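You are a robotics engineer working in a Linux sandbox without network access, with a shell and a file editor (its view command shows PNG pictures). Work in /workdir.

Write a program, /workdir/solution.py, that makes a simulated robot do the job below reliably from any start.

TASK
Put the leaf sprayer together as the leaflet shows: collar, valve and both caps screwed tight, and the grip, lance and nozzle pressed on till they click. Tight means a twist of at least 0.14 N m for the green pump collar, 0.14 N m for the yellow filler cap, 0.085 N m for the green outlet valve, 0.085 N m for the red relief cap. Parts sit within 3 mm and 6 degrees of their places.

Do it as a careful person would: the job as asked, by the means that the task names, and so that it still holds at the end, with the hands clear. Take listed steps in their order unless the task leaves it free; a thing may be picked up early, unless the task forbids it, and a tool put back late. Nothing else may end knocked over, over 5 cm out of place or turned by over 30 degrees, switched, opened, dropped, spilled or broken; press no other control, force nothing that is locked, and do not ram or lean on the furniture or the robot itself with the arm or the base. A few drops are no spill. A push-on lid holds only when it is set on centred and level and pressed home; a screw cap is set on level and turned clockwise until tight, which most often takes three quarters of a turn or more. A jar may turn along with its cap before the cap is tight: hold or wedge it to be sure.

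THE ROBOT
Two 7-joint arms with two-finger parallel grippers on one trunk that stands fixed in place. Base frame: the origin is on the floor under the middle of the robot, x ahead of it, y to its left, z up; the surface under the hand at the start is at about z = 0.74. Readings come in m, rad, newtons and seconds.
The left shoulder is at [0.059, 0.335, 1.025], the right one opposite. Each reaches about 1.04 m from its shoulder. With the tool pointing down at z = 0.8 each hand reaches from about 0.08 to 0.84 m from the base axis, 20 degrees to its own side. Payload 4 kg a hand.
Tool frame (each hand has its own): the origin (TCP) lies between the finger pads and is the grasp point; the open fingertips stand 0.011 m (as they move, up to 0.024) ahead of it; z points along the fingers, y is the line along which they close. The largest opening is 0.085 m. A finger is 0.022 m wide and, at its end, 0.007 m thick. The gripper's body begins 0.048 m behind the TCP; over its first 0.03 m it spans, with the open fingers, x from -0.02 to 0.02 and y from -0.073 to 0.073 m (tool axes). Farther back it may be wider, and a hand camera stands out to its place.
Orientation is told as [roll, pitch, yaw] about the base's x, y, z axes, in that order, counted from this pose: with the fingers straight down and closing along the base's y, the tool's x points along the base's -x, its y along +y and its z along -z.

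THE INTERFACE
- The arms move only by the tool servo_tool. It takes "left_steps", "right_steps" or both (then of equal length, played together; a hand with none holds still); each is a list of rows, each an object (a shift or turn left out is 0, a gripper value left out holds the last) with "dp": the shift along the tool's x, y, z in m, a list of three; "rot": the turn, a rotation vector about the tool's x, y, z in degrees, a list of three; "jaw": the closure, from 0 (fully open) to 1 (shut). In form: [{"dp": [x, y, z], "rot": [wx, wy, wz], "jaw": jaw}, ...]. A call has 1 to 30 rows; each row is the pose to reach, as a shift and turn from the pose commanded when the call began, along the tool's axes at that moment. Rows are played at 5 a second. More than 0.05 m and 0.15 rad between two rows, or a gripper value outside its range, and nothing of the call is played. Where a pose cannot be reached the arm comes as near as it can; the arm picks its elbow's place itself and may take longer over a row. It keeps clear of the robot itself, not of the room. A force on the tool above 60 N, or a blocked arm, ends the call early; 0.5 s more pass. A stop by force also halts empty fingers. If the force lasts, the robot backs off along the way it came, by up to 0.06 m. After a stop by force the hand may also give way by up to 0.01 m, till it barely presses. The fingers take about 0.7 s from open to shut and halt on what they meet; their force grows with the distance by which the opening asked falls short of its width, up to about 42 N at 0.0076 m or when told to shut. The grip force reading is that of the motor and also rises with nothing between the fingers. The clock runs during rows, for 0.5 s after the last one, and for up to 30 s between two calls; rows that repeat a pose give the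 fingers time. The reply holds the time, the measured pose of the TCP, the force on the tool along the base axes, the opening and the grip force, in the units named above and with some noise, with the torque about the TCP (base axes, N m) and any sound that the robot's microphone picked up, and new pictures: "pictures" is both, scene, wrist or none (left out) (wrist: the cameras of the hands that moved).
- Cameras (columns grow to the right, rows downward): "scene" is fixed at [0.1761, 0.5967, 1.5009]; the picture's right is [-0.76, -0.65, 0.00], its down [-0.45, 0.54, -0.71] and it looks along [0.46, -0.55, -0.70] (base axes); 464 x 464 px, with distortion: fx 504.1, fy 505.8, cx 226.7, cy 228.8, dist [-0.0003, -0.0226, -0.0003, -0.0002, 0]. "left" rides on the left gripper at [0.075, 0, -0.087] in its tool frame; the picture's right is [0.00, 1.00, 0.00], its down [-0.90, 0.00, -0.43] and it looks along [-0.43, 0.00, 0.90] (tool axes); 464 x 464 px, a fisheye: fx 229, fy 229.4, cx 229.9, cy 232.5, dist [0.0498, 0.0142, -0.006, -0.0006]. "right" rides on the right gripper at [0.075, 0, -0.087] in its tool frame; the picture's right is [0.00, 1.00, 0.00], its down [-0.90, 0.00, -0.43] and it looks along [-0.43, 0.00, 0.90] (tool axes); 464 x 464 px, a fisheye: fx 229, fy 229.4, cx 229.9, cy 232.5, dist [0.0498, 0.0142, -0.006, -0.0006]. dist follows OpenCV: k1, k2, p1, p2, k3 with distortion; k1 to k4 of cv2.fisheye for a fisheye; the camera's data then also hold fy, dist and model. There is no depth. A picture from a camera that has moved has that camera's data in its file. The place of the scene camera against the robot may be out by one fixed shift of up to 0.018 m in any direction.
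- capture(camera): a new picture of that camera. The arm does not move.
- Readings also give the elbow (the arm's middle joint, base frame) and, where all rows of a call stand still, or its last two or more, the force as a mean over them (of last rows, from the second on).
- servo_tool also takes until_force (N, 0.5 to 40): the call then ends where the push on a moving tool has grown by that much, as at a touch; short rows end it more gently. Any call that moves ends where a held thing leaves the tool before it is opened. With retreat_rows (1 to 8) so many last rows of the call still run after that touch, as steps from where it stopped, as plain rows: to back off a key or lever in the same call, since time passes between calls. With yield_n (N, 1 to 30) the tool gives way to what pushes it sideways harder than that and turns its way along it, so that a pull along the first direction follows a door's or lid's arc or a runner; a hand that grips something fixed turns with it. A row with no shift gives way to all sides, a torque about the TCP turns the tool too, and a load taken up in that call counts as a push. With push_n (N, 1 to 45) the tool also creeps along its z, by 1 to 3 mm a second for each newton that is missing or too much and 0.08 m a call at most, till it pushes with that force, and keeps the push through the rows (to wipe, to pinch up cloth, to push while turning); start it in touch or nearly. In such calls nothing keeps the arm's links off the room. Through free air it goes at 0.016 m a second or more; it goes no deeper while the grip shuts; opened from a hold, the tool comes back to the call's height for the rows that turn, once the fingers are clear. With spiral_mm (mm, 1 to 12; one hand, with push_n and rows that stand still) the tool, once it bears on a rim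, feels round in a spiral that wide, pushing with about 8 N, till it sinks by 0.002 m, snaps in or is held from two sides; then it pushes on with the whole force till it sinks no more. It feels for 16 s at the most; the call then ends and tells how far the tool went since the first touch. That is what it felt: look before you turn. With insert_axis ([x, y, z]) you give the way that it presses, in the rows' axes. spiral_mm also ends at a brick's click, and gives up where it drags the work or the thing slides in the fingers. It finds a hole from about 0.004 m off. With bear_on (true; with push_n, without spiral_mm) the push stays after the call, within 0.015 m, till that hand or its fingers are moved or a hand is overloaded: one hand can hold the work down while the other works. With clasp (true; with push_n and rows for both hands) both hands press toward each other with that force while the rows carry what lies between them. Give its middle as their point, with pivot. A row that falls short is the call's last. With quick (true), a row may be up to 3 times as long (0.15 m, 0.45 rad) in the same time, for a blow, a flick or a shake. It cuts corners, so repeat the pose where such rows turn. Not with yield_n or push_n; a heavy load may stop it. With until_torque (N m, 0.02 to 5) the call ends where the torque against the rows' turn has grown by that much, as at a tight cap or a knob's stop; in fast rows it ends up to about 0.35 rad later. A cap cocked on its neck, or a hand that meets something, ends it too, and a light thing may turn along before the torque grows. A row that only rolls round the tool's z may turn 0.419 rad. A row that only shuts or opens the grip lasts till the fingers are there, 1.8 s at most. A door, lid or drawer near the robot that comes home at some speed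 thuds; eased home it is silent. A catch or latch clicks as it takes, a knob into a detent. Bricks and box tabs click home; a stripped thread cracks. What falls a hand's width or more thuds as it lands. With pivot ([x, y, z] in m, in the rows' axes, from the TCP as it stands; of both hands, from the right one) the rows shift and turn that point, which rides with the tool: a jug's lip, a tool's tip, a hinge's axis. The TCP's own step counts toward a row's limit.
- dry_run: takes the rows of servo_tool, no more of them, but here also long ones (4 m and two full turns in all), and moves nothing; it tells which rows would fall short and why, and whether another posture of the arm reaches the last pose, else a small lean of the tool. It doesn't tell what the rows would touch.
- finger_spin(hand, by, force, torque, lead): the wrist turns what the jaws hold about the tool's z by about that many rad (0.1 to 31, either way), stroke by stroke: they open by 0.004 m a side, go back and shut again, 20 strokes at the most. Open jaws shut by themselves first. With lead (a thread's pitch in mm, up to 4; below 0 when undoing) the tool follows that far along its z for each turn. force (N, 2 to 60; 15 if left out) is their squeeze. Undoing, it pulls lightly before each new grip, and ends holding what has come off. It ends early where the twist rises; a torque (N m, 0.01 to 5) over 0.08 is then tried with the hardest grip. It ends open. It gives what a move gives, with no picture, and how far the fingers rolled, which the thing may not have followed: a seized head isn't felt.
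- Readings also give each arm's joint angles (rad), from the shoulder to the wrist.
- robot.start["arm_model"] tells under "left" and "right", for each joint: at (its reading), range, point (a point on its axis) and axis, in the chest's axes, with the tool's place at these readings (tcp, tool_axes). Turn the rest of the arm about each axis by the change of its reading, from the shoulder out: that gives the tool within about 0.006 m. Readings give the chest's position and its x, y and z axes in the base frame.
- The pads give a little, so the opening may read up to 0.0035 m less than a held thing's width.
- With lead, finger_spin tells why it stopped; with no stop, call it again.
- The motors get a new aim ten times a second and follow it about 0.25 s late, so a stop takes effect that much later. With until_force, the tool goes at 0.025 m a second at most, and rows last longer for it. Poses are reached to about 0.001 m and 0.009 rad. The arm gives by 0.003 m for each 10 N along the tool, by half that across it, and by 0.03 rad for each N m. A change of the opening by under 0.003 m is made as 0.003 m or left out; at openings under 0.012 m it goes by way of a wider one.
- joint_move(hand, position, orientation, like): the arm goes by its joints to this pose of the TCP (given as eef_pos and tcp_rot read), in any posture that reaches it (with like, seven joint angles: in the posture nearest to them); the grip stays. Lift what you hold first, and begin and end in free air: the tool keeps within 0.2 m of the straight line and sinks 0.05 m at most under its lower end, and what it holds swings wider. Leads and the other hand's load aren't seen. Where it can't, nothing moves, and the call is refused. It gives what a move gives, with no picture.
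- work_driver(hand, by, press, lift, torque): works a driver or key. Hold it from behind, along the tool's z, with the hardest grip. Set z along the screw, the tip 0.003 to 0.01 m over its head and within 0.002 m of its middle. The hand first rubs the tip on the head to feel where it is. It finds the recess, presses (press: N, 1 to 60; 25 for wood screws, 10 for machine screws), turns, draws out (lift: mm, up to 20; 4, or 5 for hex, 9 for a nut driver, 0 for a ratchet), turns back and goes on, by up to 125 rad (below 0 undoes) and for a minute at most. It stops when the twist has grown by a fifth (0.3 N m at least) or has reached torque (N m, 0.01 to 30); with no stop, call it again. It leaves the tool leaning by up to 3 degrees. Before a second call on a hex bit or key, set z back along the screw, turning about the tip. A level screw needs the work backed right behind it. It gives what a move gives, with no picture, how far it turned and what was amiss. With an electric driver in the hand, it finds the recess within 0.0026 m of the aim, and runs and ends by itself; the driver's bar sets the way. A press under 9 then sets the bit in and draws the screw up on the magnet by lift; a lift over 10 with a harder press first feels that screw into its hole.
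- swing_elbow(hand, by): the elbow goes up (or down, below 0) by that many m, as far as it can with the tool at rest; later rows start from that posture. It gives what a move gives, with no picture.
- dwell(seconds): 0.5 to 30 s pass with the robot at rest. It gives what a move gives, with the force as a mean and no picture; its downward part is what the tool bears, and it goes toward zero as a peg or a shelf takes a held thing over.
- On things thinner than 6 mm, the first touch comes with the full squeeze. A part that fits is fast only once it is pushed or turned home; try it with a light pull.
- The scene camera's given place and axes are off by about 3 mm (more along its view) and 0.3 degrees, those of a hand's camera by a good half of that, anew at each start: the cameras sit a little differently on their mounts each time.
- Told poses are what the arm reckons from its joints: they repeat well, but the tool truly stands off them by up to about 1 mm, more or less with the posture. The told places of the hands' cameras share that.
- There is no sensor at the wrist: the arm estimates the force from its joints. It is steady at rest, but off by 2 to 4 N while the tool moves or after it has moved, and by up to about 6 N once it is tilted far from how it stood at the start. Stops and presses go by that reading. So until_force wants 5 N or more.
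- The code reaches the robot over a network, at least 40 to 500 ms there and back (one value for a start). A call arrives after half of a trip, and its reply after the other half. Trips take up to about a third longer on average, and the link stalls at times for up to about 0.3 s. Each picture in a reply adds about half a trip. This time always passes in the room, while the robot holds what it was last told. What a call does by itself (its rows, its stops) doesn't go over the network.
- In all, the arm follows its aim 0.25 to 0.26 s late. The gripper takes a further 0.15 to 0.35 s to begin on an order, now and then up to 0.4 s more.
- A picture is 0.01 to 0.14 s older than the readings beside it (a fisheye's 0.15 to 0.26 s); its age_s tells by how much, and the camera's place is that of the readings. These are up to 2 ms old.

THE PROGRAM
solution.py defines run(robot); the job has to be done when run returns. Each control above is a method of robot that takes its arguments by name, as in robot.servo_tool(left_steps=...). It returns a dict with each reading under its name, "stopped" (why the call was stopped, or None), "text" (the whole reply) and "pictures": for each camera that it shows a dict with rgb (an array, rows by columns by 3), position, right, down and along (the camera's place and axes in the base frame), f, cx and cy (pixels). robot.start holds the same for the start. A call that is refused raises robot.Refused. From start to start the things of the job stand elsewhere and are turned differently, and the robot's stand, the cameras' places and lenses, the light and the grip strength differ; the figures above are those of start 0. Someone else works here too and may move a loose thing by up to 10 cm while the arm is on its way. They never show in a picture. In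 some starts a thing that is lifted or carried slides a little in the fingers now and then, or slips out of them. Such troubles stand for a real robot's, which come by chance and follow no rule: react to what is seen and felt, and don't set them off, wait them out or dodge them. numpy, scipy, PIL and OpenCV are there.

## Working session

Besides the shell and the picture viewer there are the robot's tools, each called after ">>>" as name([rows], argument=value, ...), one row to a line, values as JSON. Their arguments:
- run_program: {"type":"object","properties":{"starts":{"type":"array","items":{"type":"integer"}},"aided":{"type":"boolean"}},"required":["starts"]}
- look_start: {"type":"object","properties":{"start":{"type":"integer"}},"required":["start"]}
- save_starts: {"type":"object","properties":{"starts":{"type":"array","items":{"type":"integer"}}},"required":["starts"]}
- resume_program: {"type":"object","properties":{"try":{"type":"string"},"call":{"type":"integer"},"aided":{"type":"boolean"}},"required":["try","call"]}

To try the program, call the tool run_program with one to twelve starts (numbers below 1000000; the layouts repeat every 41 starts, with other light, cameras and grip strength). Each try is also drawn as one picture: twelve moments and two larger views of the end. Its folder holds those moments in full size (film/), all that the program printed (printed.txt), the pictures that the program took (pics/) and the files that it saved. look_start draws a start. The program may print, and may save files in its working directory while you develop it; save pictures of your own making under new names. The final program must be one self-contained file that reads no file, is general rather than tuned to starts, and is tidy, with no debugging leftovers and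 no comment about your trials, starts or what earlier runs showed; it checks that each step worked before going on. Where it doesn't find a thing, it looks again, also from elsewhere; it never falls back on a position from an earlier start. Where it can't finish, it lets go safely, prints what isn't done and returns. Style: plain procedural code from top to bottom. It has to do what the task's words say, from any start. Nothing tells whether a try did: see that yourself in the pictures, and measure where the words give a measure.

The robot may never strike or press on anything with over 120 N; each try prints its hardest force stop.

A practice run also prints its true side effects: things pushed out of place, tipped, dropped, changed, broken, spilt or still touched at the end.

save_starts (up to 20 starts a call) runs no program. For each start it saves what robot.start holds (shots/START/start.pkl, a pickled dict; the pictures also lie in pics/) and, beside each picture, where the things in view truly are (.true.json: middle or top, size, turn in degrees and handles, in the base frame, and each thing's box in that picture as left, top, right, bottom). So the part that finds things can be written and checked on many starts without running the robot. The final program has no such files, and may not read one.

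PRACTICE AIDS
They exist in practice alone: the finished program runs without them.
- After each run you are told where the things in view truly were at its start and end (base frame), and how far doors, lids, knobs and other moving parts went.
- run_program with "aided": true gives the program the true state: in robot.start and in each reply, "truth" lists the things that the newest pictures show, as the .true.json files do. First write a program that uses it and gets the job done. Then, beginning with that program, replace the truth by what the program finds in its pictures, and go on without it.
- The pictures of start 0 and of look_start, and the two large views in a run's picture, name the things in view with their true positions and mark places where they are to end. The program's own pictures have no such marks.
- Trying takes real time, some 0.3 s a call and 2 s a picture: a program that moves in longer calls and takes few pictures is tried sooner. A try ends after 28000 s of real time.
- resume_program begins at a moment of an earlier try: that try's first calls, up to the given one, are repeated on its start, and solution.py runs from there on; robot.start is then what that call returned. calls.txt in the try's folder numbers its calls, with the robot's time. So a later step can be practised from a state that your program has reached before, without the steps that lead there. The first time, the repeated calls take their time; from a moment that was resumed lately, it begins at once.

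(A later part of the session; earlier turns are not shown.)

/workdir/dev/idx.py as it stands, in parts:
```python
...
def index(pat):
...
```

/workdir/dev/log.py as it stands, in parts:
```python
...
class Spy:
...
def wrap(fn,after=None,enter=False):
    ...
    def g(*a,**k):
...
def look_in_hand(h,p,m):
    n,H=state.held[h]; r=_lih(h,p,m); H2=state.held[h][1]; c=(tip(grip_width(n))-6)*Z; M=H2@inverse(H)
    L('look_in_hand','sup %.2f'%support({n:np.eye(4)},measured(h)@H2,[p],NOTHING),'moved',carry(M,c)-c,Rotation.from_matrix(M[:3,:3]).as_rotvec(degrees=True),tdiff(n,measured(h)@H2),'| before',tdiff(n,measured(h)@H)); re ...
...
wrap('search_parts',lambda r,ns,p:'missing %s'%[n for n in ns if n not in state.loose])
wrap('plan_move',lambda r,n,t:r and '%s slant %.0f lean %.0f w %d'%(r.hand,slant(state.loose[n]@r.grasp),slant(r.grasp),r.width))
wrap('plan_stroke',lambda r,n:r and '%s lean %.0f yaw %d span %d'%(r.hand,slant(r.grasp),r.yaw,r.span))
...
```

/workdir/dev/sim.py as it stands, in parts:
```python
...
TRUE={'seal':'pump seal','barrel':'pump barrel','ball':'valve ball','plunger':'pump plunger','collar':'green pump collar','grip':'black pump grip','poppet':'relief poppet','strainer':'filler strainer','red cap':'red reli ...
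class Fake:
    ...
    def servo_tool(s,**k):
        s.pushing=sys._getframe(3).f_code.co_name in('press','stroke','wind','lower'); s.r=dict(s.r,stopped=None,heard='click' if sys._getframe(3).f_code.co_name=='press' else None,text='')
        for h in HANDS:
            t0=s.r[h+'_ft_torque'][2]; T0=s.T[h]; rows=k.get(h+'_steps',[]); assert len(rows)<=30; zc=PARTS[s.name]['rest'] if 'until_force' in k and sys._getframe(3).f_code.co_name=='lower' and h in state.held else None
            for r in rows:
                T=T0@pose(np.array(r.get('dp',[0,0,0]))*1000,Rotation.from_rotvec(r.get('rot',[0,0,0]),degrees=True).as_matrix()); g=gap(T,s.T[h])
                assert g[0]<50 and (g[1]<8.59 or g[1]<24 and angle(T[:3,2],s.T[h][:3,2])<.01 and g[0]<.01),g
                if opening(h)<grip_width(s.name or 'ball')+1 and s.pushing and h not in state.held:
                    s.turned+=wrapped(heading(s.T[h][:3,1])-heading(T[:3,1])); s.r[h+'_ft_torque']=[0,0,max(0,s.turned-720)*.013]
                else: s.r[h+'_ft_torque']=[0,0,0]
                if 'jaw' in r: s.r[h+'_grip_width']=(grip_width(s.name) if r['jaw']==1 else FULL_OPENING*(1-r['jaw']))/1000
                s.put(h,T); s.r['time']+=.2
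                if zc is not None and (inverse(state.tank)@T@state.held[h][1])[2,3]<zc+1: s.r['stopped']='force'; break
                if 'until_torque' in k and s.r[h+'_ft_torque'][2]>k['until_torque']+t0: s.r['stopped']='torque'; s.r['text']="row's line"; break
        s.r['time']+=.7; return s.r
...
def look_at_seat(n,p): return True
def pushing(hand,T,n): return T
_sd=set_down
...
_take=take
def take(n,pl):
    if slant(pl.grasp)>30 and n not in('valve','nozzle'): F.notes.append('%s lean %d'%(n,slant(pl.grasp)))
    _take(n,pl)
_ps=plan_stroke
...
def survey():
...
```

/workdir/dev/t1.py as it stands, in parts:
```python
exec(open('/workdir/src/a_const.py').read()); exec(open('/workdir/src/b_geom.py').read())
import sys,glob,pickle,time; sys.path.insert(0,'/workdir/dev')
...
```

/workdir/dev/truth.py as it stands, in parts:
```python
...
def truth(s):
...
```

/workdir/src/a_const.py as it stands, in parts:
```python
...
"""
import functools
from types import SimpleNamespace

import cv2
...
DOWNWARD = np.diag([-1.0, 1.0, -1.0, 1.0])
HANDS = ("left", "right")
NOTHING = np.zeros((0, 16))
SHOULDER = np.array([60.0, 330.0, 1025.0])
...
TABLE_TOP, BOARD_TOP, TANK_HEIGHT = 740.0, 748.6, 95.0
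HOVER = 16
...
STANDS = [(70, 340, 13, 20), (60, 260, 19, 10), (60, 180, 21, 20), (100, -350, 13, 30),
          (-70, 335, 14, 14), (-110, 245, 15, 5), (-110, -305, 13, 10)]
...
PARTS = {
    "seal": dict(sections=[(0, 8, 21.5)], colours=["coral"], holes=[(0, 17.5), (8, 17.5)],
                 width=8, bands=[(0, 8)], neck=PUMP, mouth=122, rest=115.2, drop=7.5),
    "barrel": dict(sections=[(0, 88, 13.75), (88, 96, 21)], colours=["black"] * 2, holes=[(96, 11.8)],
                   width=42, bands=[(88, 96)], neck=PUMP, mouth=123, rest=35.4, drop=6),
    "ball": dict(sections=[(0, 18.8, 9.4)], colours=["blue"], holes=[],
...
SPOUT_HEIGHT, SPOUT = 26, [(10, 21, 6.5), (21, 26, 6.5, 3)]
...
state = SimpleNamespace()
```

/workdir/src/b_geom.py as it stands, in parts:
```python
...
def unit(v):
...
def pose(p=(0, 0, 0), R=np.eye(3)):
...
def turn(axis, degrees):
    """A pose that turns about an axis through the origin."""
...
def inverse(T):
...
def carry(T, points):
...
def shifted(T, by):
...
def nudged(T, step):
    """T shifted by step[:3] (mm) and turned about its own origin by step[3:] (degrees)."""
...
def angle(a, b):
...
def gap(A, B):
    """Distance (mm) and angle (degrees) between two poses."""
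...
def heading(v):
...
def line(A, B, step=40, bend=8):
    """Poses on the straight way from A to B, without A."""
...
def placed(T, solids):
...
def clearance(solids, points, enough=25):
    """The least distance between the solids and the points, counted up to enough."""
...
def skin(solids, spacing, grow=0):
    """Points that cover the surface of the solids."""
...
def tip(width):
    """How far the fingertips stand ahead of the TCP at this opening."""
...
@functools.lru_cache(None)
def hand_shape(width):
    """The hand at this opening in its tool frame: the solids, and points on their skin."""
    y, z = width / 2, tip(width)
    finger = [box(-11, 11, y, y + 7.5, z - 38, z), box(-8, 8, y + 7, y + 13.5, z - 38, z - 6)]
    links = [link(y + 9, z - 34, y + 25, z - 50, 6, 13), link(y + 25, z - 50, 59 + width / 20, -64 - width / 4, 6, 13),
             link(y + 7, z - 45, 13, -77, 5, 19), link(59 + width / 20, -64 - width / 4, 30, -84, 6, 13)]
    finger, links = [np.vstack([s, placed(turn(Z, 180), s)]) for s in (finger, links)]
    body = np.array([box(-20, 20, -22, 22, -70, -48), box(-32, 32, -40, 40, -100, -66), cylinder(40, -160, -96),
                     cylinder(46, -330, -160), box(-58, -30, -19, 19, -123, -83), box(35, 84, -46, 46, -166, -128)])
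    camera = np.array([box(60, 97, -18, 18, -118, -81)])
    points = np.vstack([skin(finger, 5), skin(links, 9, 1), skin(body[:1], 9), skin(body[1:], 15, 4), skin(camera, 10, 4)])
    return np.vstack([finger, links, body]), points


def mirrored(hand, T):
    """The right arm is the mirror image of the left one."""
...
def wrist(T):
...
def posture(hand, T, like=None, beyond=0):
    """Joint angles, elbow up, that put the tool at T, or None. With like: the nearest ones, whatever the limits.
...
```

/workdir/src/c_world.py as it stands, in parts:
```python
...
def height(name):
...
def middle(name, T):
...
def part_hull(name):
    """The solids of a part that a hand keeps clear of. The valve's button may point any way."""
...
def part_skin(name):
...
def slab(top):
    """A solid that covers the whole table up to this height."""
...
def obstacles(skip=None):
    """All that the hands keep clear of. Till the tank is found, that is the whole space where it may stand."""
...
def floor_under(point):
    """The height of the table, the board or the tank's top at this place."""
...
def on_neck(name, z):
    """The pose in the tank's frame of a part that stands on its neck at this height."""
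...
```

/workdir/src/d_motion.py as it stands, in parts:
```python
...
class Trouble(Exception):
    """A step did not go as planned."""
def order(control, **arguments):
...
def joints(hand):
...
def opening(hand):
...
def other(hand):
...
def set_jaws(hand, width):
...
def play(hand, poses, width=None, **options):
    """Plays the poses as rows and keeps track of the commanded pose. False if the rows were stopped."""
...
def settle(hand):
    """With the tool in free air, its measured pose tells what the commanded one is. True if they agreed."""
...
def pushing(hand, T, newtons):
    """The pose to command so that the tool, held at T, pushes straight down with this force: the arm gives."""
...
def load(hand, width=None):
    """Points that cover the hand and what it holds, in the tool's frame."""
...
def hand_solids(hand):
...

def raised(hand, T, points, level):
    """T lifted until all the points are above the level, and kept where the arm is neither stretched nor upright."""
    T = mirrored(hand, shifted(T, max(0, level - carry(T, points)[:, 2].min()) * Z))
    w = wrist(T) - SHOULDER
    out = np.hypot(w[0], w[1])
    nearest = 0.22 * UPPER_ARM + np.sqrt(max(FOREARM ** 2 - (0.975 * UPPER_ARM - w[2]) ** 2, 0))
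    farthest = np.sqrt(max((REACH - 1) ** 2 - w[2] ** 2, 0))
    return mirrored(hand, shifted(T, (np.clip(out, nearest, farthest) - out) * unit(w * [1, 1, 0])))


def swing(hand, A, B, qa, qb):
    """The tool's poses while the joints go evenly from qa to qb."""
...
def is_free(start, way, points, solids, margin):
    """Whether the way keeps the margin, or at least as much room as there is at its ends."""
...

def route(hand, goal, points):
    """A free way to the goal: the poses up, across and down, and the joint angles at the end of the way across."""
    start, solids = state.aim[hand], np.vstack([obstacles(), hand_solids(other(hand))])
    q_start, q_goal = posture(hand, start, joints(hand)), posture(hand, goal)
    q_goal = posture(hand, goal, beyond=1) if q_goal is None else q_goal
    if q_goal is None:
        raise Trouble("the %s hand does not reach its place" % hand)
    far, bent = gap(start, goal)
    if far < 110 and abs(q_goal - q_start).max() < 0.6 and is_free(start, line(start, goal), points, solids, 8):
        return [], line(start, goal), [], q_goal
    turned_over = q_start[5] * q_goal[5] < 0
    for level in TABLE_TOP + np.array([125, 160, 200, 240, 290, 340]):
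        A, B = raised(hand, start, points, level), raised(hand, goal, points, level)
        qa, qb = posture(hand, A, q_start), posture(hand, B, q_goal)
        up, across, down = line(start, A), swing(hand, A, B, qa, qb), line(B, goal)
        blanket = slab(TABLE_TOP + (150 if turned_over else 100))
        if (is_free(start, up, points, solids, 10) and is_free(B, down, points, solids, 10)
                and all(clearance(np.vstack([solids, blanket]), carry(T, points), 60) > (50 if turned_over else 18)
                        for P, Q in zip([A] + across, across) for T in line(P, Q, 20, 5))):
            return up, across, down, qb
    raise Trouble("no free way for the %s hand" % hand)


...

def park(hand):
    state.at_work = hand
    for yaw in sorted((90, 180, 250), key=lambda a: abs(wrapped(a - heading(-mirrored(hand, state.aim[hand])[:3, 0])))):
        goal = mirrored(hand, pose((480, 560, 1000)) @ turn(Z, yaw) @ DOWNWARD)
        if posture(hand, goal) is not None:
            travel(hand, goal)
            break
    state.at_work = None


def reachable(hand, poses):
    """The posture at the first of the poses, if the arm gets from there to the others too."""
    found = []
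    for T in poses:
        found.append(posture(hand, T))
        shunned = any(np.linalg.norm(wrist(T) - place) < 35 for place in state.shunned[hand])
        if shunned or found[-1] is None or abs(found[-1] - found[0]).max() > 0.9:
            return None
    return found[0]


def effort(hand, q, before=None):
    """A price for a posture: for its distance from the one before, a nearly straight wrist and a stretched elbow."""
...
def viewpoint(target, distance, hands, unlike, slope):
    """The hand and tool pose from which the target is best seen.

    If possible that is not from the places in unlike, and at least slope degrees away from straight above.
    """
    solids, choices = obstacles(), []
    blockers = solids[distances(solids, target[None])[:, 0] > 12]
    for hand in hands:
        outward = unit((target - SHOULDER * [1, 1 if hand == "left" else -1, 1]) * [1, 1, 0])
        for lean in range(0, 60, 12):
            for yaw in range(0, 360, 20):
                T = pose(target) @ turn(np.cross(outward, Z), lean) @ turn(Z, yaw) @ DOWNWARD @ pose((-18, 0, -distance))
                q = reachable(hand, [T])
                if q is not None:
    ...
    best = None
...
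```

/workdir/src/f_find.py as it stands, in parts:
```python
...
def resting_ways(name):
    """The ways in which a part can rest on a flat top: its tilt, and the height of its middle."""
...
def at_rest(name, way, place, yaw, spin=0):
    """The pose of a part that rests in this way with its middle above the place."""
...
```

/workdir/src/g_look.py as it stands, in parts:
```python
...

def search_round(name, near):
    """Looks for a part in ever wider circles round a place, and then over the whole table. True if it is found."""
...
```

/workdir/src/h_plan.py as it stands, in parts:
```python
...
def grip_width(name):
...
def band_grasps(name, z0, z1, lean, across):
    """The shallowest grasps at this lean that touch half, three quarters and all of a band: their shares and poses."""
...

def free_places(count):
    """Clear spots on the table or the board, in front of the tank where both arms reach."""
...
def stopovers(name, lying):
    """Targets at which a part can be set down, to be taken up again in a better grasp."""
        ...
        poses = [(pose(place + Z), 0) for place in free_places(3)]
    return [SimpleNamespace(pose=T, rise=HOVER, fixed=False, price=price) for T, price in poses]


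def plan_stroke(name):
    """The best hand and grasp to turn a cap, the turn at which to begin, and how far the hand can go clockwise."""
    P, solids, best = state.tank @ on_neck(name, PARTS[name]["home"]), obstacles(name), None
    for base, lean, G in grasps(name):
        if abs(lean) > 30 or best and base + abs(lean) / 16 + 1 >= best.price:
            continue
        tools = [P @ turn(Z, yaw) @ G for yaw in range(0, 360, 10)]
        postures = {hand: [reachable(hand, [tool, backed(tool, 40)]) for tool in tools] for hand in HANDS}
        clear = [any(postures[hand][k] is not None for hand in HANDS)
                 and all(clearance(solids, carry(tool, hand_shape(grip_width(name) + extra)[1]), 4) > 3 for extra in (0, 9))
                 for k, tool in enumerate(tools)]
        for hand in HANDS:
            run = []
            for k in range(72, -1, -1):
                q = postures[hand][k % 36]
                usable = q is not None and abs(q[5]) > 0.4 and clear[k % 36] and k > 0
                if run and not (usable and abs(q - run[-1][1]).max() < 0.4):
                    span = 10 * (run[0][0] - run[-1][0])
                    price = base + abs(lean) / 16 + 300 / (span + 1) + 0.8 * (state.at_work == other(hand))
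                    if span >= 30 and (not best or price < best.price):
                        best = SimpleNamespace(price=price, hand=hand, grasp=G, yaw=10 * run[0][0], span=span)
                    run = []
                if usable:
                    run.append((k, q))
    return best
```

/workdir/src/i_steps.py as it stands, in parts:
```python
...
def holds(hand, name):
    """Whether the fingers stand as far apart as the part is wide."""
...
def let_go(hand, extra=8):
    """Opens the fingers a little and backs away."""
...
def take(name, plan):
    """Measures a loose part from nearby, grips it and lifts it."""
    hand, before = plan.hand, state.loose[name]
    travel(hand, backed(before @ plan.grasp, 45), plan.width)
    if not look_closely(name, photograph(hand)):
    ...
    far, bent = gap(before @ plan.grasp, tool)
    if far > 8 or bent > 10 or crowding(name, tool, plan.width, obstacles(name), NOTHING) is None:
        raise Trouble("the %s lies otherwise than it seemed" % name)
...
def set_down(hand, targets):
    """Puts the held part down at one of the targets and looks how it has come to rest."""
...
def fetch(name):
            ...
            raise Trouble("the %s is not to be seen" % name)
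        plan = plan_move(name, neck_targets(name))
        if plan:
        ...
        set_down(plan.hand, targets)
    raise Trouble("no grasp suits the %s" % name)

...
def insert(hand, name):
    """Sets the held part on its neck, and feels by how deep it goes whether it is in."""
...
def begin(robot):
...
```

```bash
cd /workdir; python - <<'EOF'
def sub(f,a,b,n=1):
    s=open(f).read(); assert s.count(a)>=1,(f,a); assert n==0 or s.count(a)==n,(f,a,s.count(a)); open(f,'w').write(s.replace(a,b))
def between(f,a,b,new):
    s=open(f).read(); i=s.index(a); j=s.index(b,i) if b else len(s); open(f,'w').write(s[:i]+new+s[j:])
between('src/d_motion.py','def route(','def park(','''def route(hand, goal, q_goal, points, by_joints):
    """A free way to the goal: the poses up, across and down, and the joint angles at the end of the way across."""
    start, solids = state.aim[hand], np.vstack([obstacles(), hand_solids(other(hand))])
    q_start, direct = posture(hand, start, joints(hand)), line(start, goal)
    near = gap(start, goal)[0] < 110 and abs(q_goal - q_start).max() < 0.6
    if near and not by_joints and is_free(start, direct, points, solids, 8):
        return [], direct, [], q_goal
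    blanket, margin = np.vstack([solids, slab(TABLE_TOP + (150 if by_joints else 100))]), 50 if by_joints else 18
    for level in TABLE_TOP + np.array([125, 160, 200, 240, 290, 340]):
        A, B = raised(hand, start, points, level), raised(hand, goal, points, level)
        qa, qb = posture(hand, A, q_start), posture(hand, B, q_goal)
        up, across, down = line(start, A), swing(hand, A, B, qa, qb), line(B, goal)
        fine = (T for P, Q in zip([A] + across, across) for T in line(P, Q, 20, 5))
        if (is_free(start, up, points, solids, 10) and is_free(B, down, points, solids, 10)
                and all(clearance(blanket, carry(T, points), 60) > margin for T in fine)):
            return up, across, down, qb
    raise Trouble("no free way for the %s hand" % hand)


def drive(hand, goal, width, by_joints):
    """Follows a free way to the goal, by the joints where the arm has to change its posture. True if it is there then."""
    q = posture(hand, goal)
    q = posture(hand, goal, beyond=1) if q is None else q
    if q is None:
        raise Trouble("the %s hand does not reach its place" % hand)
    by_joints = by_joints or q[5] * joints(hand)[5] < 0 or joints(hand)[1] < 0
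    up, across, down, q = route(hand, goal, q, np.vstack([load(hand), load(hand, width)]), by_joints)
    if by_joints:
        unhindered = play(hand, up)
        if unhindered:
            rpy = Rotation.from_matrix((across[-1] @ DOWNWARD)[:3, :3]).as_euler("xyz")
            order("joint_move", hand=hand, position=(across[-1][:3, 3] / 1000).tolist(), orientation=rpy.tolist(),
                  like=q.tolist())
            state.aim[hand] = across[-1]
            unhindered = not state.reading["stopped"] and play(hand, down + [goal], width)
    else:
        way = up + across + down
        way = [T for before, T in zip([state.aim[hand]] + way, way) if max(gap(before, T)) > 0.01]
        unhindered = play(hand, way + [goal], width)
    there = settle(hand)
    if not unhindered:
        raise Trouble("the %s hand was stopped on its way" % hand)
    return there


def travel(hand, goal, width=None):
    """Takes the hand to the goal after the other hand has made room. A goal that it fails at is shunned after that."""
    if state.at_work == other(hand):
        park(other(hand))
    state.at_work = hand
    state.shunned[hand].append(wrist(goal))
    if not (drive(hand, goal, width, False) or drive(hand, goal, width, True)):
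        raise Trouble("the %s hand does not get to its place" % hand)
    state.shunned[hand].pop()
    if abs(joints(hand)[2]) > 0.9 and joints(hand)[1] > 0.45:
        order("swing_elbow", hand=hand, by=0.3)
        settle(hand)


''')
EOF
grep -h " joint " runs/*/log.txt | grep -c STOP; grep -h " joint " runs/*/log.txt | wc -l; grep -n "grip_width\|holds(" src/*.py
```

```text
0
12
src/d_motion.py:28:    return 1000 * state.reading[hand + "_grip_width"]
src/h_plan.py:5:def grip_width(name):
src/h_plan.py:11:    width, full = grip_width(name), min(z1 - z0 - 1, 16)
src/h_plan.py:50:    shut, wide = hand_shape(grip_width(name) + 1)[1], hand_shape(width)[1]
src/h_plan.py:85:        if clearance(solids, carry(shifted(tool, up * Z), hand_shape(grip_width(name))[1]), 3) < 2:
src/h_plan.py:87:    return crowding(name, tool, grip_width(name) + 7, solids, NOTHING)
src/h_plan.py:124:                for width in grip_width(name) + np.array([16, 9]) if places else ():
src/h_plan.py:127:                        taken, price = taken + 1, price + tight + (width < grip_width(name) + 16)
src/h_plan.py:180:                 and all(clearance(solids, carry(tool, hand_shape(grip_width(name) + extra)[1]), 4) > 3 for extra in (0, 9))
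src/i_steps.py:5:def holds(hand, name):
src/i_steps.py:7:    return -4.2 < opening(hand) - grip_width(name) < 1.8
src/i_steps.py:32:    if not holds(hand, name):
src/i_steps.py:43:    if not holds(hand, name):
src/i_steps.py:257:        if not holds(hand, name):
src/i_steps.py:271:        set_jaws(hand, grip_width(name) + 9)
src/i_steps.py:285:    travel(hand, backed(first_pose(), 40), grip_width(name) + 9)
```

```bash
cd /workdir; python - <<'EOF'
def sub(f,a,b,n=1):
    s=open(f).read(); assert s.count(a)>=1,(f,a); assert n==0 or s.count(a)==n,(f,a,s.count(a)); open(f,'w').write(s.replace(a,b))
def between(f,a,b,new):
    s=open(f).read(); i=s.index(a); j=s.index(b,i) if b else len(s); open(f,'w').write(s[:i]+new+s[j:])
sub('src/b_geom.py','''def hand_shape(width):
    """The hand at this opening in its tool frame: the solids, and points on their skin."""''','''def hand_shape(width, spare=4):
    """The hand at this opening in its tool frame: the solids, and points on their skin, with room to spare at the body."""''')
sub('src/b_geom.py','''    points = np.vstack([skin(finger, 5), skin(links, 9, 1), skin(body[:1], 9), skin(body[1:], 15, 4), skin(camera, 10, 4)])
    return np.vstack([finger, links, body]), points
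''','''    points = [skin(finger, 5), skin(links, 9, spare / 4), skin(body[:1], 9), skin(body[1:], 15, spare), skin(camera, 10, spare)]
    return np.vstack([finger, links, body]), np.vstack(points)
''')
sub('src/d_motion.py','def reachable(hand, poses):','def reachable(hand, poses, beyond=0):')
sub('src/d_motion.py','found.append(posture(hand, T))','found.append(posture(hand, T, beyond=beyond))')
between('src/h_plan.py','def grip_width','def free_places','''def band_grasps(name, z0, z1, width, lean, depth):
    """The shallowest grasps at this lean that touch half, three quarters and all of a band, with their prices."""
    full, across = min(z1 - z0 - 1, 16), depth * np.sin(np.radians(lean))
    axis, wanted = np.arange(z0 + 0.25, z1, 0.5)[:, None] * Z, [max(share * full, 4.5) for share in (0.5, 0.75, 1)]
    solids = part_hull(name)[:-len(SPOUT) if name == "nozzle" else None]
    levels = np.arange(z0 - 8, z1 + 8) if abs(lean) > 90 or z1 < height(name) / 1.9 else np.arange(z1 + 8, z0 - 8, -1)
    for level in levels:
        G = pose((-across, 17.55 * (name == "seal"), level)) @ turn(Y, lean) @ DOWNWARD @ pose(-tip(width) * Z)
        x, _, z = carry(inverse(G), axis).T
        contact = 0.5 * ((abs(x) < 10) & (z < tip(width) - 0.5) & (z > tip(width) - 36)).sum()
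        if wanted and contact >= wanted[0]:
            wanted = [length for length in wanted if length > contact]
            if all(clearance(solids, carry(G, hand_shape(width + 1)[1]) + by * Z, 1) > -0.1 for by in (-1, 1)):
                price = 5 * max(1 - contact / full, 0) + abs(lean) / 16 + (depth == 1)
                yield SimpleNamespace(price=price, lean=lean, pose=G, width=width)


@functools.lru_cache(None)
def grasps(name):
    """The ways to hold a part, cheapest first: the tool's lean from the part's axis, its pose in the part's frame, its opening.

    The seal is pinched by its wall, all else across its axis.
    """
    found = []
    for lean in [0] + [sign * a for a in (4, 8, 16, 24, 34, 45, 56, 68, 80, 90, 120, 135, 150) for sign in (1, -1)]:
        for depth in (1, 4, 7, 11) if abs(lean) > 30 else (4,):
            for band in PARTS[name]["bands"]:
                found += band_grasps(name, *band, PARTS[name]["width"], lean, depth)
    return sorted([g for g in found if name != "seal" or abs(g.lean) < 30], key=lambda g: g.price)


@functools.lru_cache(None)
def odd_grasps(name):
    """Ways to hold a part that serve only to get it out of a tight spot: by any of its sections, or end to end."""
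    found, length = [], round(height(name))
    if name in ("seal", "ball"):
        return found
    for z0, z1, radius in (s for s in PARTS[name]["sections"] if len(s) == 3):
        for z in np.arange(z0, z1 - 7, 20):
            for lean in (0, 24, -24, 56, -56, 90, -90, 120, -120):
                found += list(band_grasps(name, z, min(z + 20, z1), round(2 * radius), lean, 3))[-1:]
    if length < 65:
        G = pose(length / 2 * Z) @ turn(X, 90) @ DOWNWARD @ pose((4 - tip(length)) * Z)
        found.append(SimpleNamespace(price=7, lean=90, pose=G, width=length))
    return sorted(found, key=lambda g: g.price)


def backed(T, by):
    return T @ pose(-by * Z)


def slant(tool):
    return angle(tool[:3, 2], -Z)


def crowding(T, width, extra, solids, own=NOTHING, bold=False):
    """A price for how near the hand comes to things as it opens by extra at T and backs away; None if it touches."""
    shut, wide = (hand_shape(width + by, 0 if bold else 4)[1] for by in (1, extra))
    floor, things = solids[:2], solids[2:]
    room = 8
    for U, points in ((T, shut), (T, wide), (backed(T, 18), wide), (backed(T, 40), wide)):
        seen = carry(U, points)
        if clearance(floor, seen, 2) < 0.7 or clearance(own, seen, 2) < (-0.2 if points is shut else 1.5):
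            return None
        room = min(room, clearance(things, seen, 8))
        if room < (0 if bold else 1.2):
            return None
    return (8 - room) / (2 if bold else 5)


def spins(T, G):
    """The grasp G turned round the axis of a part at T: turns and tool poses, without those from below."""
    lying = abs(T[2, 2]) < 0.8
    for spin in heading(-T[2, :3]) * lying + np.arange(0, 360, 15):
        tool = T @ turn(Z, spin) @ G
        if tool[2, 2] < 0.1:
            yield spin, tool


def placings(hand, G, width, targets):
    """The tool poses within reach that bring a part, held in the grasp G, to one of the targets."""
    found = [SimpleNamespace(target=t, spin=spin, tool=tool, width=width, q=posture(hand, tool), checked=False)
             for t in targets for spin, tool in ([(0, t.pose @ G)] if t.fixed else spins(t.pose, G))]
    return [place for place in found if place.q is not None]


def room_to_place(hand, place, solids):
    """The price of the crowding where a part is set down; None if the hand cannot do it."""
    tool, rise = place.tool, place.target.rise
    if reachable(hand, [tool, backed(tool, 45), shifted(tool, rise * Z)]) is None:
        return None
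    for up in np.arange(10, rise, 15):
        if clearance(solids, carry(shifted(tool, up * Z), hand_shape(place.width)[1]), 3) < 2:
            return None
    return crowding(tool, place.width, 7, solids)


def best_placing(hand, places, q, solids, limit=np.inf):
    """The price and the placing that is cheapest from the posture q; no placing if none is under the limit."""
    best = None
    for price, place in sorted(((effort(hand, p.q, q) + p.target.price, p) for p in places), key=lambda p: p[0]):
        if price >= limit:
            break
        if not place.checked:
            place.checked, place.crowding = True, room_to_place(hand, place, solids)
        if place.crowding is not None and price + place.crowding < limit:
            limit, best = price + place.crowding, place
    return limit, best


def plan_move(name, choices, targets, bold):
    """The best hand, grasp and opening with which to take a loose part to one of the targets, or None.

    A target has the part's lowest pose, the height from which it is lowered there, a price, and whether its turn is fixed.
    A bold plan does without the room that is otherwise kept in reserve.
    """
    P, solids, best, limit = state.loose[name], obstacles(name), None, np.inf
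    own, sided = placed(P, part_hull(name)), name == "nozzle"
    for grasp in choices:
        tools = [(spin, tool) for spin, tool in spins(P, grasp.pose) if slant(tool) < 66] if grasp.price + 0.5 < limit else []
        for hand in HANDS:
            base = grasp.price + 0.8 * (state.at_work == other(hand))
            picks = [(spin, tool, posture(hand, tool, beyond=0.8 * bold)) for spin, tool in tools]
            picks = [(base + effort(hand, q) + slant(tool) / 25, spin, tool, q) for spin, tool, q in picks if q is not None]
            places, taken = None, 0
            for price, spin, tool, q in sorted(picks, key=lambda p: p[0]):
                if taken == (8 if sided else 2) or price >= limit:
                    break
                if reachable(hand, [tool, backed(tool, 45), shifted(tool, 35 * Z)], 0.8 * bold) is None:
                    continue
                G = turn(Z, spin) @ grasp.pose
                if sided or places is None:
                    places = placings(hand, G, grasp.width, targets)
                for extra in (16, 9) if places else ():
                    tight = crowding(tool, grasp.width, extra, solids, own, bold)
                    if tight is not None:
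                        taken, price = taken + 1, price + tight + (extra < 16)
                        rest, place = best_placing(hand, places, q, solids, limit - price)
                        if place:
                            limit = price + rest
                            best = SimpleNamespace(hand=hand, grasp=G, width=grasp.width, extra=extra, targets=targets)
                        break
    return best


def plan_place(hand, targets):
    """The best placing for what the hand holds, or None."""
    name, H = state.held[hand]
    return best_placing(hand, placings(hand, inverse(H), state.width, targets), joints(hand), obstacles(name))[1]


def neck_targets(name):
    part = PARTS[name]
    low = (part["rest"] if "twist" in part else part.get("home", part["rest"])) + part["drop"]
    return [SimpleNamespace(pose=state.tank @ on_neck(name, low), rise=part["mouth"] + HOVER - low, price=0,
                            fixed=name == "nozzle", final=True)]


''')
sub('src/h_plan.py','fixed=False, price=price) for T, price in poses]\n','''price=price, fixed=False, final=False) for T, price in poses]


def plan_fetch(name):
    """A plan that takes a loose part to its neck, or else to a stopover; None if there is none."""
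    upright, lying = stopovers(name, False), stopovers(name, True)
    tries = [(grasps, targets, bold) for bold in (False, True) for targets in (neck_targets(name), upright, lying)]
    for choices, targets, bold in tries + [(odd_grasps, lying + upright, True)]:
        plan = plan_move(name, choices(name), targets, bold)
        if plan:
            return plan
    return None
''')
between('src/h_plan.py','def plan_stroke',None,'''def plan_stroke(name):
    """The best hand and grasp to turn a cap, the turn at which to begin, and how far the hand can go clockwise."""
    P, solids, best = state.tank @ on_neck(name, PARTS[name]["home"]), obstacles(name), None
    for grasp in grasps(name):
        base = grasp.price + abs(grasp.lean) / 16
        if abs(grasp.lean) > 30 or best and base + 1 >= best.price:
            continue
        tools = [P @ turn(Z, yaw) @ grasp.pose for yaw in range(0, 360, 10)]
        postures = {hand: [reachable(hand, [tool, backed(tool, 40)]) for tool in tools] for hand in HANDS}
        clear = [any(postures[hand][k] is not None for hand in HANDS)
                 and all(clearance(solids, carry(tool, hand_shape(grasp.width + extra)[1]), 4) > 3 for extra in (0, 9))
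                 for k, tool in enumerate(tools)]
        for hand in HANDS:
            run = []
            for k in range(72, -1, -1):
                q = postures[hand][k % 36]
                usable = q is not None and abs(q[5]) > 0.4 and clear[k % 36] and k > 0
                if run and not (usable and abs(q - run[-1][1]).max() < 0.4):
                    span = 10 * (run[0][0] - run[-1][0])
                    price = base + 300 / (span + 1) + 0.8 * (state.at_work == other(hand))
                    if span >= 30 and (not best or price < best.price):
                        best = SimpleNamespace(price=price, hand=hand, grasp=grasp.pose, yaw=10 * run[0][0], span=span)
                    run = []
                if usable:
                    run.append((k, q))
    return best
''')
f='src/i_steps.py'
sub(f,'''def holds(hand, name):
    """Whether the fingers stand as far apart as the part is wide."""
    return -4.2 < opening(hand) - grip_width(name) < 1.8''','''def holds(hand, width):
    """Whether the fingers stand as far apart as a part of this width makes them."""
    return -4.2 < opening(hand) - width < 1.8''')
sub(f,'backed(before @ plan.grasp, 45), plan.width)','backed(before @ plan.grasp, 45), plan.width + plan.extra)')
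sub(f,'crowding(name, tool, plan.width, obstacles(name), NOTHING) is None','crowding(tool, plan.width, plan.extra, obstacles(name), bold=True) is None')
sub(f,'''    if not holds(hand, name):
        let_go(hand, max(plan.width - opening(hand), 8))
        raise Trouble("the fingers missed the %s" % name)
    state.held[hand] = name, inverse(plan.grasp)
''','''    if not holds(hand, plan.width):
        let_go(hand, max(plan.width + plan.extra - opening(hand), 8))
        raise Trouble("the fingers missed the %s" % name)
    state.held[hand], state.width = (name, inverse(plan.grasp)), plan.width
''')
sub(f,'''    if not holds(hand, name):
        raise Trouble("the %s has slipped" % name)''','''    if not holds(hand, state.width):
        raise Trouble("the %s has slipped" % name)''')
between(f,"        plan = plan_move(name, neck_targets(name))",'    raise Trouble("no grasp suits','''        plan = plan_fetch(name)
        if not plan:
            state.lost[name] = middle(name, state.loose.pop(name))
            raise Trouble("no hand can take the %s" % name)
        take(name, plan)
        if plan.targets[0].final:
            return plan.hand
        set_down(plan.hand, plan.targets)
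''')
sub(f,'        if not holds(hand, name):\n            raise Trouble("the fingers missed','        if not holds(hand, part["width"]):\n            raise Trouble("the fingers missed')
sub(f,'set_jaws(hand, grip_width(name) + 9)','set_jaws(hand, part["width"] + 9)')
sub(f,'grip_width(name) + 9)','PARTS[name]["width"] + 9)')
sub('dev/log.py','grip_width(n)','state.width')
sub('dev/log.py',"wrap('plan_move',lambda r,n,t:r and '%s slant %.0f lean %.0f w %d'%(r.hand,slant(state.loose[n]@r.grasp),slant(r.grasp),r.width))","wrap('plan_move',lambda r,n,c,t,b:r and '%s slant %.0f lean %.0f w %d+%d%s%s'%(r.hand,slant(state.loose[n]@r.grasp),slant(r.grasp),r.width,r.extra,' BOLD'*b,' ODD'*(c is not grasps(n))))")
s=open('dev/sim.py').read().replace("grip_width(s.name or 'ball')","PARTS[s.name or 'ball']['width']").replace("(grip_width(s.name) if","((s.w if sys._getframe(3).f_code.co_name=='take' else PARTS[s.name]['width']) if").replace("    _take(n,pl)","    F.w=pl.width; _take(n,pl)").replace("def search_round","def search_round_")
s=s.replace("def pushing(hand,T,n)","def search_round(n,p): return False\ndef pushing(hand,T,n)")
open('dev/sim.py','w').write(s)
EOF
python dev/sim.py 36 37 > /tmp/x/sa.txt 2>&1 & python dev/sim.py 38 39 40 > /tmp/x/sb.txt 2>&1; wait; cat /tmp/x/sa.txt /tmp/x/sb.txt | cut -c1-250
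python - <<'EOF'
import sys; sys.path.insert(0,'dev'); import truth as TR, numpy as np
gaps=[];tanks=[]
for n in range(41):
    t=TR.truth(n); k=np.array(t['sprayer tank']['centre'][:2])*1000+[0,25.5]; tanks.append(k)
    P={a:np.array(v['centre'][:2])*1000-k for a,v in t.items() if a!='sprayer tank' and 'centre' in v}
    ks=list(P); d=sorted((round(np.linalg.norm(P[a]-P[b])),a,b) for i,a in enumerate(ks) for b in ks[:i]); gaps.append(d[0])
print(sorted(gaps)[:10]); print(np.unique(np.round(tanks),axis=0,return_counts=True))
EOF
```

```text
== start 36
Trouble: no free way for the left hand
Trouble: no free way for the left hand
Trouble: the grip is not to be seen
Trouble: the grip is not to be seen
Trouble: the grip is not to be seen
Trouble: the grip is not to be seen
Trouble: the grip is not to be seen
Trouble: the grip is not to be seen
Not done: grip, poppet, strainer, red cap, yellow cap, dip tube, valve, lance, filter, nozzle
  tank [660.   50.5] cpu 67 sim 204 jm 0 ['c:(0, 320)']
== start 37
The sprayer is put together.
  tank [660.  -99.5] cpu 29 sim 655 jm 0 ['c:(0, 310)', 'r:(0, 100)', 'y:(0, 310)', 'v:(4, 160)', 'nozzle LIMIT [-0.03  0.92  0.    0.45 -0.01  2.16 -0.02] 717']
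== start 38
The sprayer is put together.
  tank [660.    0.5] cpu 27 sim 644 jm 0 ['None LIMIT [0.08 0.22 0.   1.54 0.   1.38 3.06] 534', 'c:(0, 310)', 'r:(0, 100)', 'y:(0, 310)', 'v:(16, 120)']
== start 39
The sprayer is put together.
  tank [660.  -99.5] cpu 25 sim 667 jm 0 ['c:(0, 310)', 'strainer lean 45', 'r:(0, 100)', 'y:(0, 310)', 'v:(4, 160)']
== start 40
The sprayer is put together.
  tank [660.    0.5] cpu 23 sim 651 jm 0 ['None LIMIT [ 0.08  0.22  0.    1.42 -0.    1.5   3.06] 562', 'c:(0, 310)', 'r:(0, 100)', 'y:(0, 310)', 'v:(16, 120)']
[(38, 'relief poppet', 'valve ball'), (46, 'brass lance', 'pump barrel'), (46, 'green outlet valve', 'nozzle filter'), (46, 'pump plunger', 'pump barrel'), (48, 'brass lance', 'black pump grip'), (50, 'orange nozzle', 'nozzle filter'), (51, 'brass lance', 'pump barrel'), (51, 'relief poppet', 'valve ball'), (52, 'brass lance', 'black pump grip'), (52, 'brass lance', 'pump barrel')]
(array([[ 610., -150.],
       [ 610., -100.],
       [ 610.,  -50.],
       [ 610.,    0.],
       [ 610.,   50.],
       [ 660., -150.],
       [ 660., -100.],
       [ 660.,  -50.],
       [ 660.,    0.],
       [ 660.,   50.],
       [ 710.,  -50.]]), array([ 1,  2,  9,  2,  4,  1, 10,  4,  4,  3,  1]))
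```

```bash
cd /workdir; cat > /tmp/x/g36.py <<'EOF'
import sys; sys.argv=sys.argv[:1]+[]
exec(open('/workdir/dev/sim.py').read())
N=36; rng=np.random.default_rng(36); F=Fake(N); F.moved=[]; begin(F); survey()
for n in list(PARTS)[:5]:
    state.loose.pop(n); state.mounted[n]=on_neck(n,PARTS[n].get('home',PARTS[n]['rest']))
name='grip'; pl=plan_fetch(name); tool=state.loose[name]@pl.grasp; goal=backed(tool,45); hand=pl.hand
print(hand,slant(tool),heading(-tool[:3,0]),pl.extra,posture(hand,tool),posture(hand,goal,beyond=1))
pts=np.vstack([load(hand),load(hand,pl.width+pl.extra)]); solids=obstacles()
for level in TABLE_TOP+np.array([125,160,200,240,290,340]):
    B=raised(hand,goal,pts,level); print(level,B[:3,3]-goal[:3,3],[round(clearance(solids,carry(T,pts)),1) for T in [B]+line(B,goal,20)])
EOF
python /tmp/x/g36.py
```

```text
left 4.000000000000042 174.57870006040065 16 [ 0.31  1.27  0.    0.48  0.02  1.33 -0.21] [ 0.31  1.22  0.    0.44  0.01  1.41 -0.21]
865.0 [-10.82   3.42  53.56] [np.float64(25.0), np.float64(16.8), np.float64(17.8), np.float64(13.9)]
900.0 [-19.83   6.27  88.56] [25, 25, np.float64(24.1), np.float64(16.1), np.float64(17.4), np.float64(13.9)]
940.0 [-32.41  10.25 128.56] [25, 25, 25, 25, np.float64(24.9), np.float64(15.1), np.float64(16.7), np.float64(13.9)]
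980.0 [-47.54  15.04 168.56] [25, 25, 25, 25, 25, 25, 25, np.float64(14.2), np.float64(16.1), np.float64(13.9)]
1030.0 [-70.36  22.26 218.56] [25, 25, 25, 25, 25, 25, 25, 25, 25, np.float64(23.3), np.float64(12.7), np.float64(15.5), np.float64(13.9)]
1080.0 [-98.01  31.   268.56] [25, 25, 25, 25, 25, 25, 25, 25, 25, 25, 25, 25, np.float64(21.9), np.float64(11.2), np.float64(14.8), np.float64(13.9)]
```

```bash
cd /workdir; python - <<'EOF'
def sub(f,a,b,n=1):
    s=open(f).read(); assert s.count(a)>=1,(f,a); assert n==0 or s.count(a)==n,(f,a,s.count(a)); open(f,'w').write(s.replace(a,b))
f='src/d_motion.py'
sub(f,'''def raised(hand, T, points, level):
    """T lifted until all the points are above the level, and kept where the arm is neither stretched nor upright."""
    T = mirrored(hand,''','''def outward(hand, point):
    """The level direction from the shoulder to the point."""
    return unit((point - mirrored(hand, pose(SHOULDER))[:3, 3]) * [1, 1, 0])


def raised(hand, T, points, level, lean):
    """T leant outward and lifted until the points are above the level, where the arm is neither stretched nor upright."""
    T = nudged(T, np.r_[0, 0, 0, lean * np.cross(outward(hand, T[:3, 3]), Z)])
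    T = mirrored(hand,''')
sub(f,'''    for level in TABLE_TOP + np.array([125, 160, 200, 240, 290, 340]):
        A, B = raised(hand, start, points, level), raised(hand, goal, points, level)
''','''    for lean, level in itertools.product((0, 14), TABLE_TOP + np.array([125, 160, 200, 240, 290, 340])):
        A, B = raised(hand, start, points, level, lean), raised(hand, goal, points, level, lean)
''')
sub(f,'''        outward = unit((target - SHOULDER * [1, 1 if hand == "left" else -1, 1]) * [1, 1, 0])
''','''        hinge = np.cross(outward(hand, target), Z)
''')
sub(f,'turn(np.cross(outward, Z), lean)','turn(hinge, lean)')
sub('src/a_const.py','import functools\n','import functools\nimport itertools\n')
EOF
python dev/sim.py 36 | cut -c1-250
cat > dev/mc.py <<'EOF'
"""Monte Carlo of the planner on shuffled layouts (and on parts dropped anywhere): mc.py mode from to"""
import sys; ARGS=sys.argv[1:]; sys.argv=sys.argv[:1]
exec(open('/workdir/dev/sim.py').read())
LAY=[]
for n in range(41):
    t=TR.truth(n); k=np.array(t['sprayer tank']['centre'][:2])*1000+[0,25.5]
    LAY.append((k,{a:(np.array(t[b]['centre'][:2])*1000-k,t[b]['tilt']) for a,b in TRUE.items() if b in t}))
def drop(n,c,way,yaw): return at_rest(n,way,np.r_[c[:2],floor_under(c)],yaw,rng.choice([79,-79]))
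def survey():
    state.tank=state.board=pose([*LAY[rng.integers(41)][0],BOARD_TOP]); park('left'); park('right'); state.at_work='left'
    for n in sorted(TRUE,key=lambda n:-height(n)):
        while True:
            L=LAY[rng.integers(41)][1]
            if n not in L: continue
            xy,tilt=L[n]; stand=min(np.hypot(xy[0]-s[0],xy[1]-s[1]) for s in STANDS)<3
            c=carry(state.board,[*(xy+(0 if stand else rng.uniform(-20,20,2))),0])
            way=min(resting_ways(n),key=lambda w:abs(w[0]-tilt*(n!='ball')))
            T=drop(n,c,way,rng.uniform(0,360)); O=obstacles(n)
            if stand or clearance(O[1:2],carry(T,part_skin(n)),2)>-1 and clearance(O[2:],carry(T,part_skin(n)))>GAP: break
        state.loose[n]=T
_pf=plan_fetch
def plan_fetch(n):
    r=_pf(n)
    if not r: F.notes.append('NONE %s at %s tilt %.0f'%(n,carry(inverse(state.tank),middle(n,state.loose[n])).round(),angle(state.loose[n][:3,2],Z)))
    return r
_pm=plan_move
def plan_move(n,c,t,b):
    r=_pm(n,c,t,b)
    if r and b: F.notes.append(('BOLD ' if c is grasps(n) else 'ODD ')+n)
    return r
def screw(n): state.tight.add(n); state.mounted[n][2,3]=PARTS[n]['home']
GAP=14
if ARGS[0]=='drop':
    _m=mount
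    def mount(n):
        if n in state.loose and n not in F.dropped:
            F.dropped.add(n); a=middle(n,state.loose[n]); b=carry(state.tank,[*PARTS[n]['neck'],0])
            while True:
                c=a+(b-a)*rng.uniform(0,1)+rng.normal(0,50,3); ways=resting_ways(n); lying=[w for w in ways if 0<w[0]<180]
                ways=lying if lying and (height(n)>45 or rng.random()<.6) else ways
                T=drop(n,c,ways[rng.integers(len(ways))],rng.uniform(0,360)); O=obstacles(n)
                if clearance(O[1:],carry(T,part_skin(n)),2)>-1: break
            state.loose[n]=T
        try: _m(n)
        except Trouble as e:
            F.notes.append('FAIL %s: %s'%(n,e)); F.fails[n]=F.fails.get(n,0)+1
            if n in state.loose and F.fails[n]<3 and not state.held: return
            for h in list(state.held): state.held.pop(h); set_jaws(h,70)
            state.loose.pop(n,None); state.mounted[n]=on_neck(n,PARTS[n].get('home',PARTS[n]['rest'])); state.tight.add(n); F.notes.append('GAVEUP '+n)
for a in range(int(ARGS[1]),int(ARGS[2])):
    rng=np.random.default_rng(a); t=time.time(); F=Fake(0); F.moved=[]; F.dropped=set(); F.fails={}; print('== case',a,flush=True); run(F)
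    notes=[x for i,x in enumerate(F.notes) if (i==0 or x[:12]!=F.notes[i-1][:12]) and not any(w in x for w in('lean','LIMIT','seal HIT'))]
    print('  tank',state.tank[:2,3],'cpu %.0f jm %d'%(time.time()-t,F.jm),notes,flush=True)
EOF
nohup python dev/mc.py lay 0 150 > /tmp/x/mc_lay.txt 2>&1 &
nohup python dev/mc.py drop 0 40 > /tmp/x/mc_drop.txt 2>&1 &
sleep 200; cat /tmp/x/mc_lay.txt /tmp/x/mc_drop.txt | cut -c1-400
```

```text
== start 36
The sprayer is put together.
  tank [660.   50.5] cpu 90 sim 646 jm 0 ['c:(0, 320)', 'r:(0, 100)', 'y:(0, 320)', 'v:(8, 130)']
== case 0
The sprayer is put together.
  tank [610.  -49.5] cpu 27 jm 0 []
== case 1
The sprayer is put together.
  tank [610.  -49.5] cpu 38 jm 0 ['stage nozzle']
== case 2
The sprayer is put together.
  tank [610.  -49.5] cpu 21 jm 0 []
== case 3
The sprayer is put together.
  tank [ 660.  -149.5] cpu 19 jm 0 []
== case 4
The sprayer is put together.
  tank [610.   50.5] cpu 20 jm 0 []
== case 5
The sprayer is put together.
  tank [660.  -49.5] cpu 18 jm 0 []
== case 6
The sprayer is put together.
  tank [610.  -49.5] cpu 20 jm 0 []
== case 7
The sprayer is put together.
  tank [660.    0.5] cpu 28 jm 0 ['stage nozzle']
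== case 8
== case 0
The sprayer is put together.
  tank [610.  -49.5] cpu 121 jm 0 ['ODD valve', 'stage valve', 'NONE nozzle at [  27. -131.   12.] tilt 90', 'FAIL nozzle: no hand can take the nozzle', 'GAVEUP nozzle']
== case 1
The sprayer is put together.
  tank [610.  -49.5] cpu 55 jm 0 ['BOLD seal', 'stage grip', 'NONE dip tube at [  53. -134.    7.] tilt 87', 'FAIL dip tube: no hand can take the dip tube', 'GAVEUP dip tube']
== case 2
```

```bash
cd /workdir; pkill -f "mc.py lay" -STOP; renice -n 19 $(pgrep -f mc.py) >/dev/null; pkill -f "mc.py lay" -CONT; cat src/[a-z]_*.py dev/log.py > solution.py; python -c "import solution" && python -m pyflakes solution.py 2>/dev/null | head; python dev/e_close.py '019_start1*' | tail -3; cp -r src /tmp/src_020
```

```text
start12 142 valve True sup 0.76 [-1.5  1.7  1.6] tilt 90/94 from [-0.   2.1  1.1] 95
start19 21 barrel True sup 0.52 [-0.4 -0.7 -2.7] tilt 85/85 from [-1.3 -1.5 -1.3] 86
90 err [1.2, 1.89, 2.17, 2.87] tilt [1.7, 4.7] fails 0
bash: renice: command not found
```

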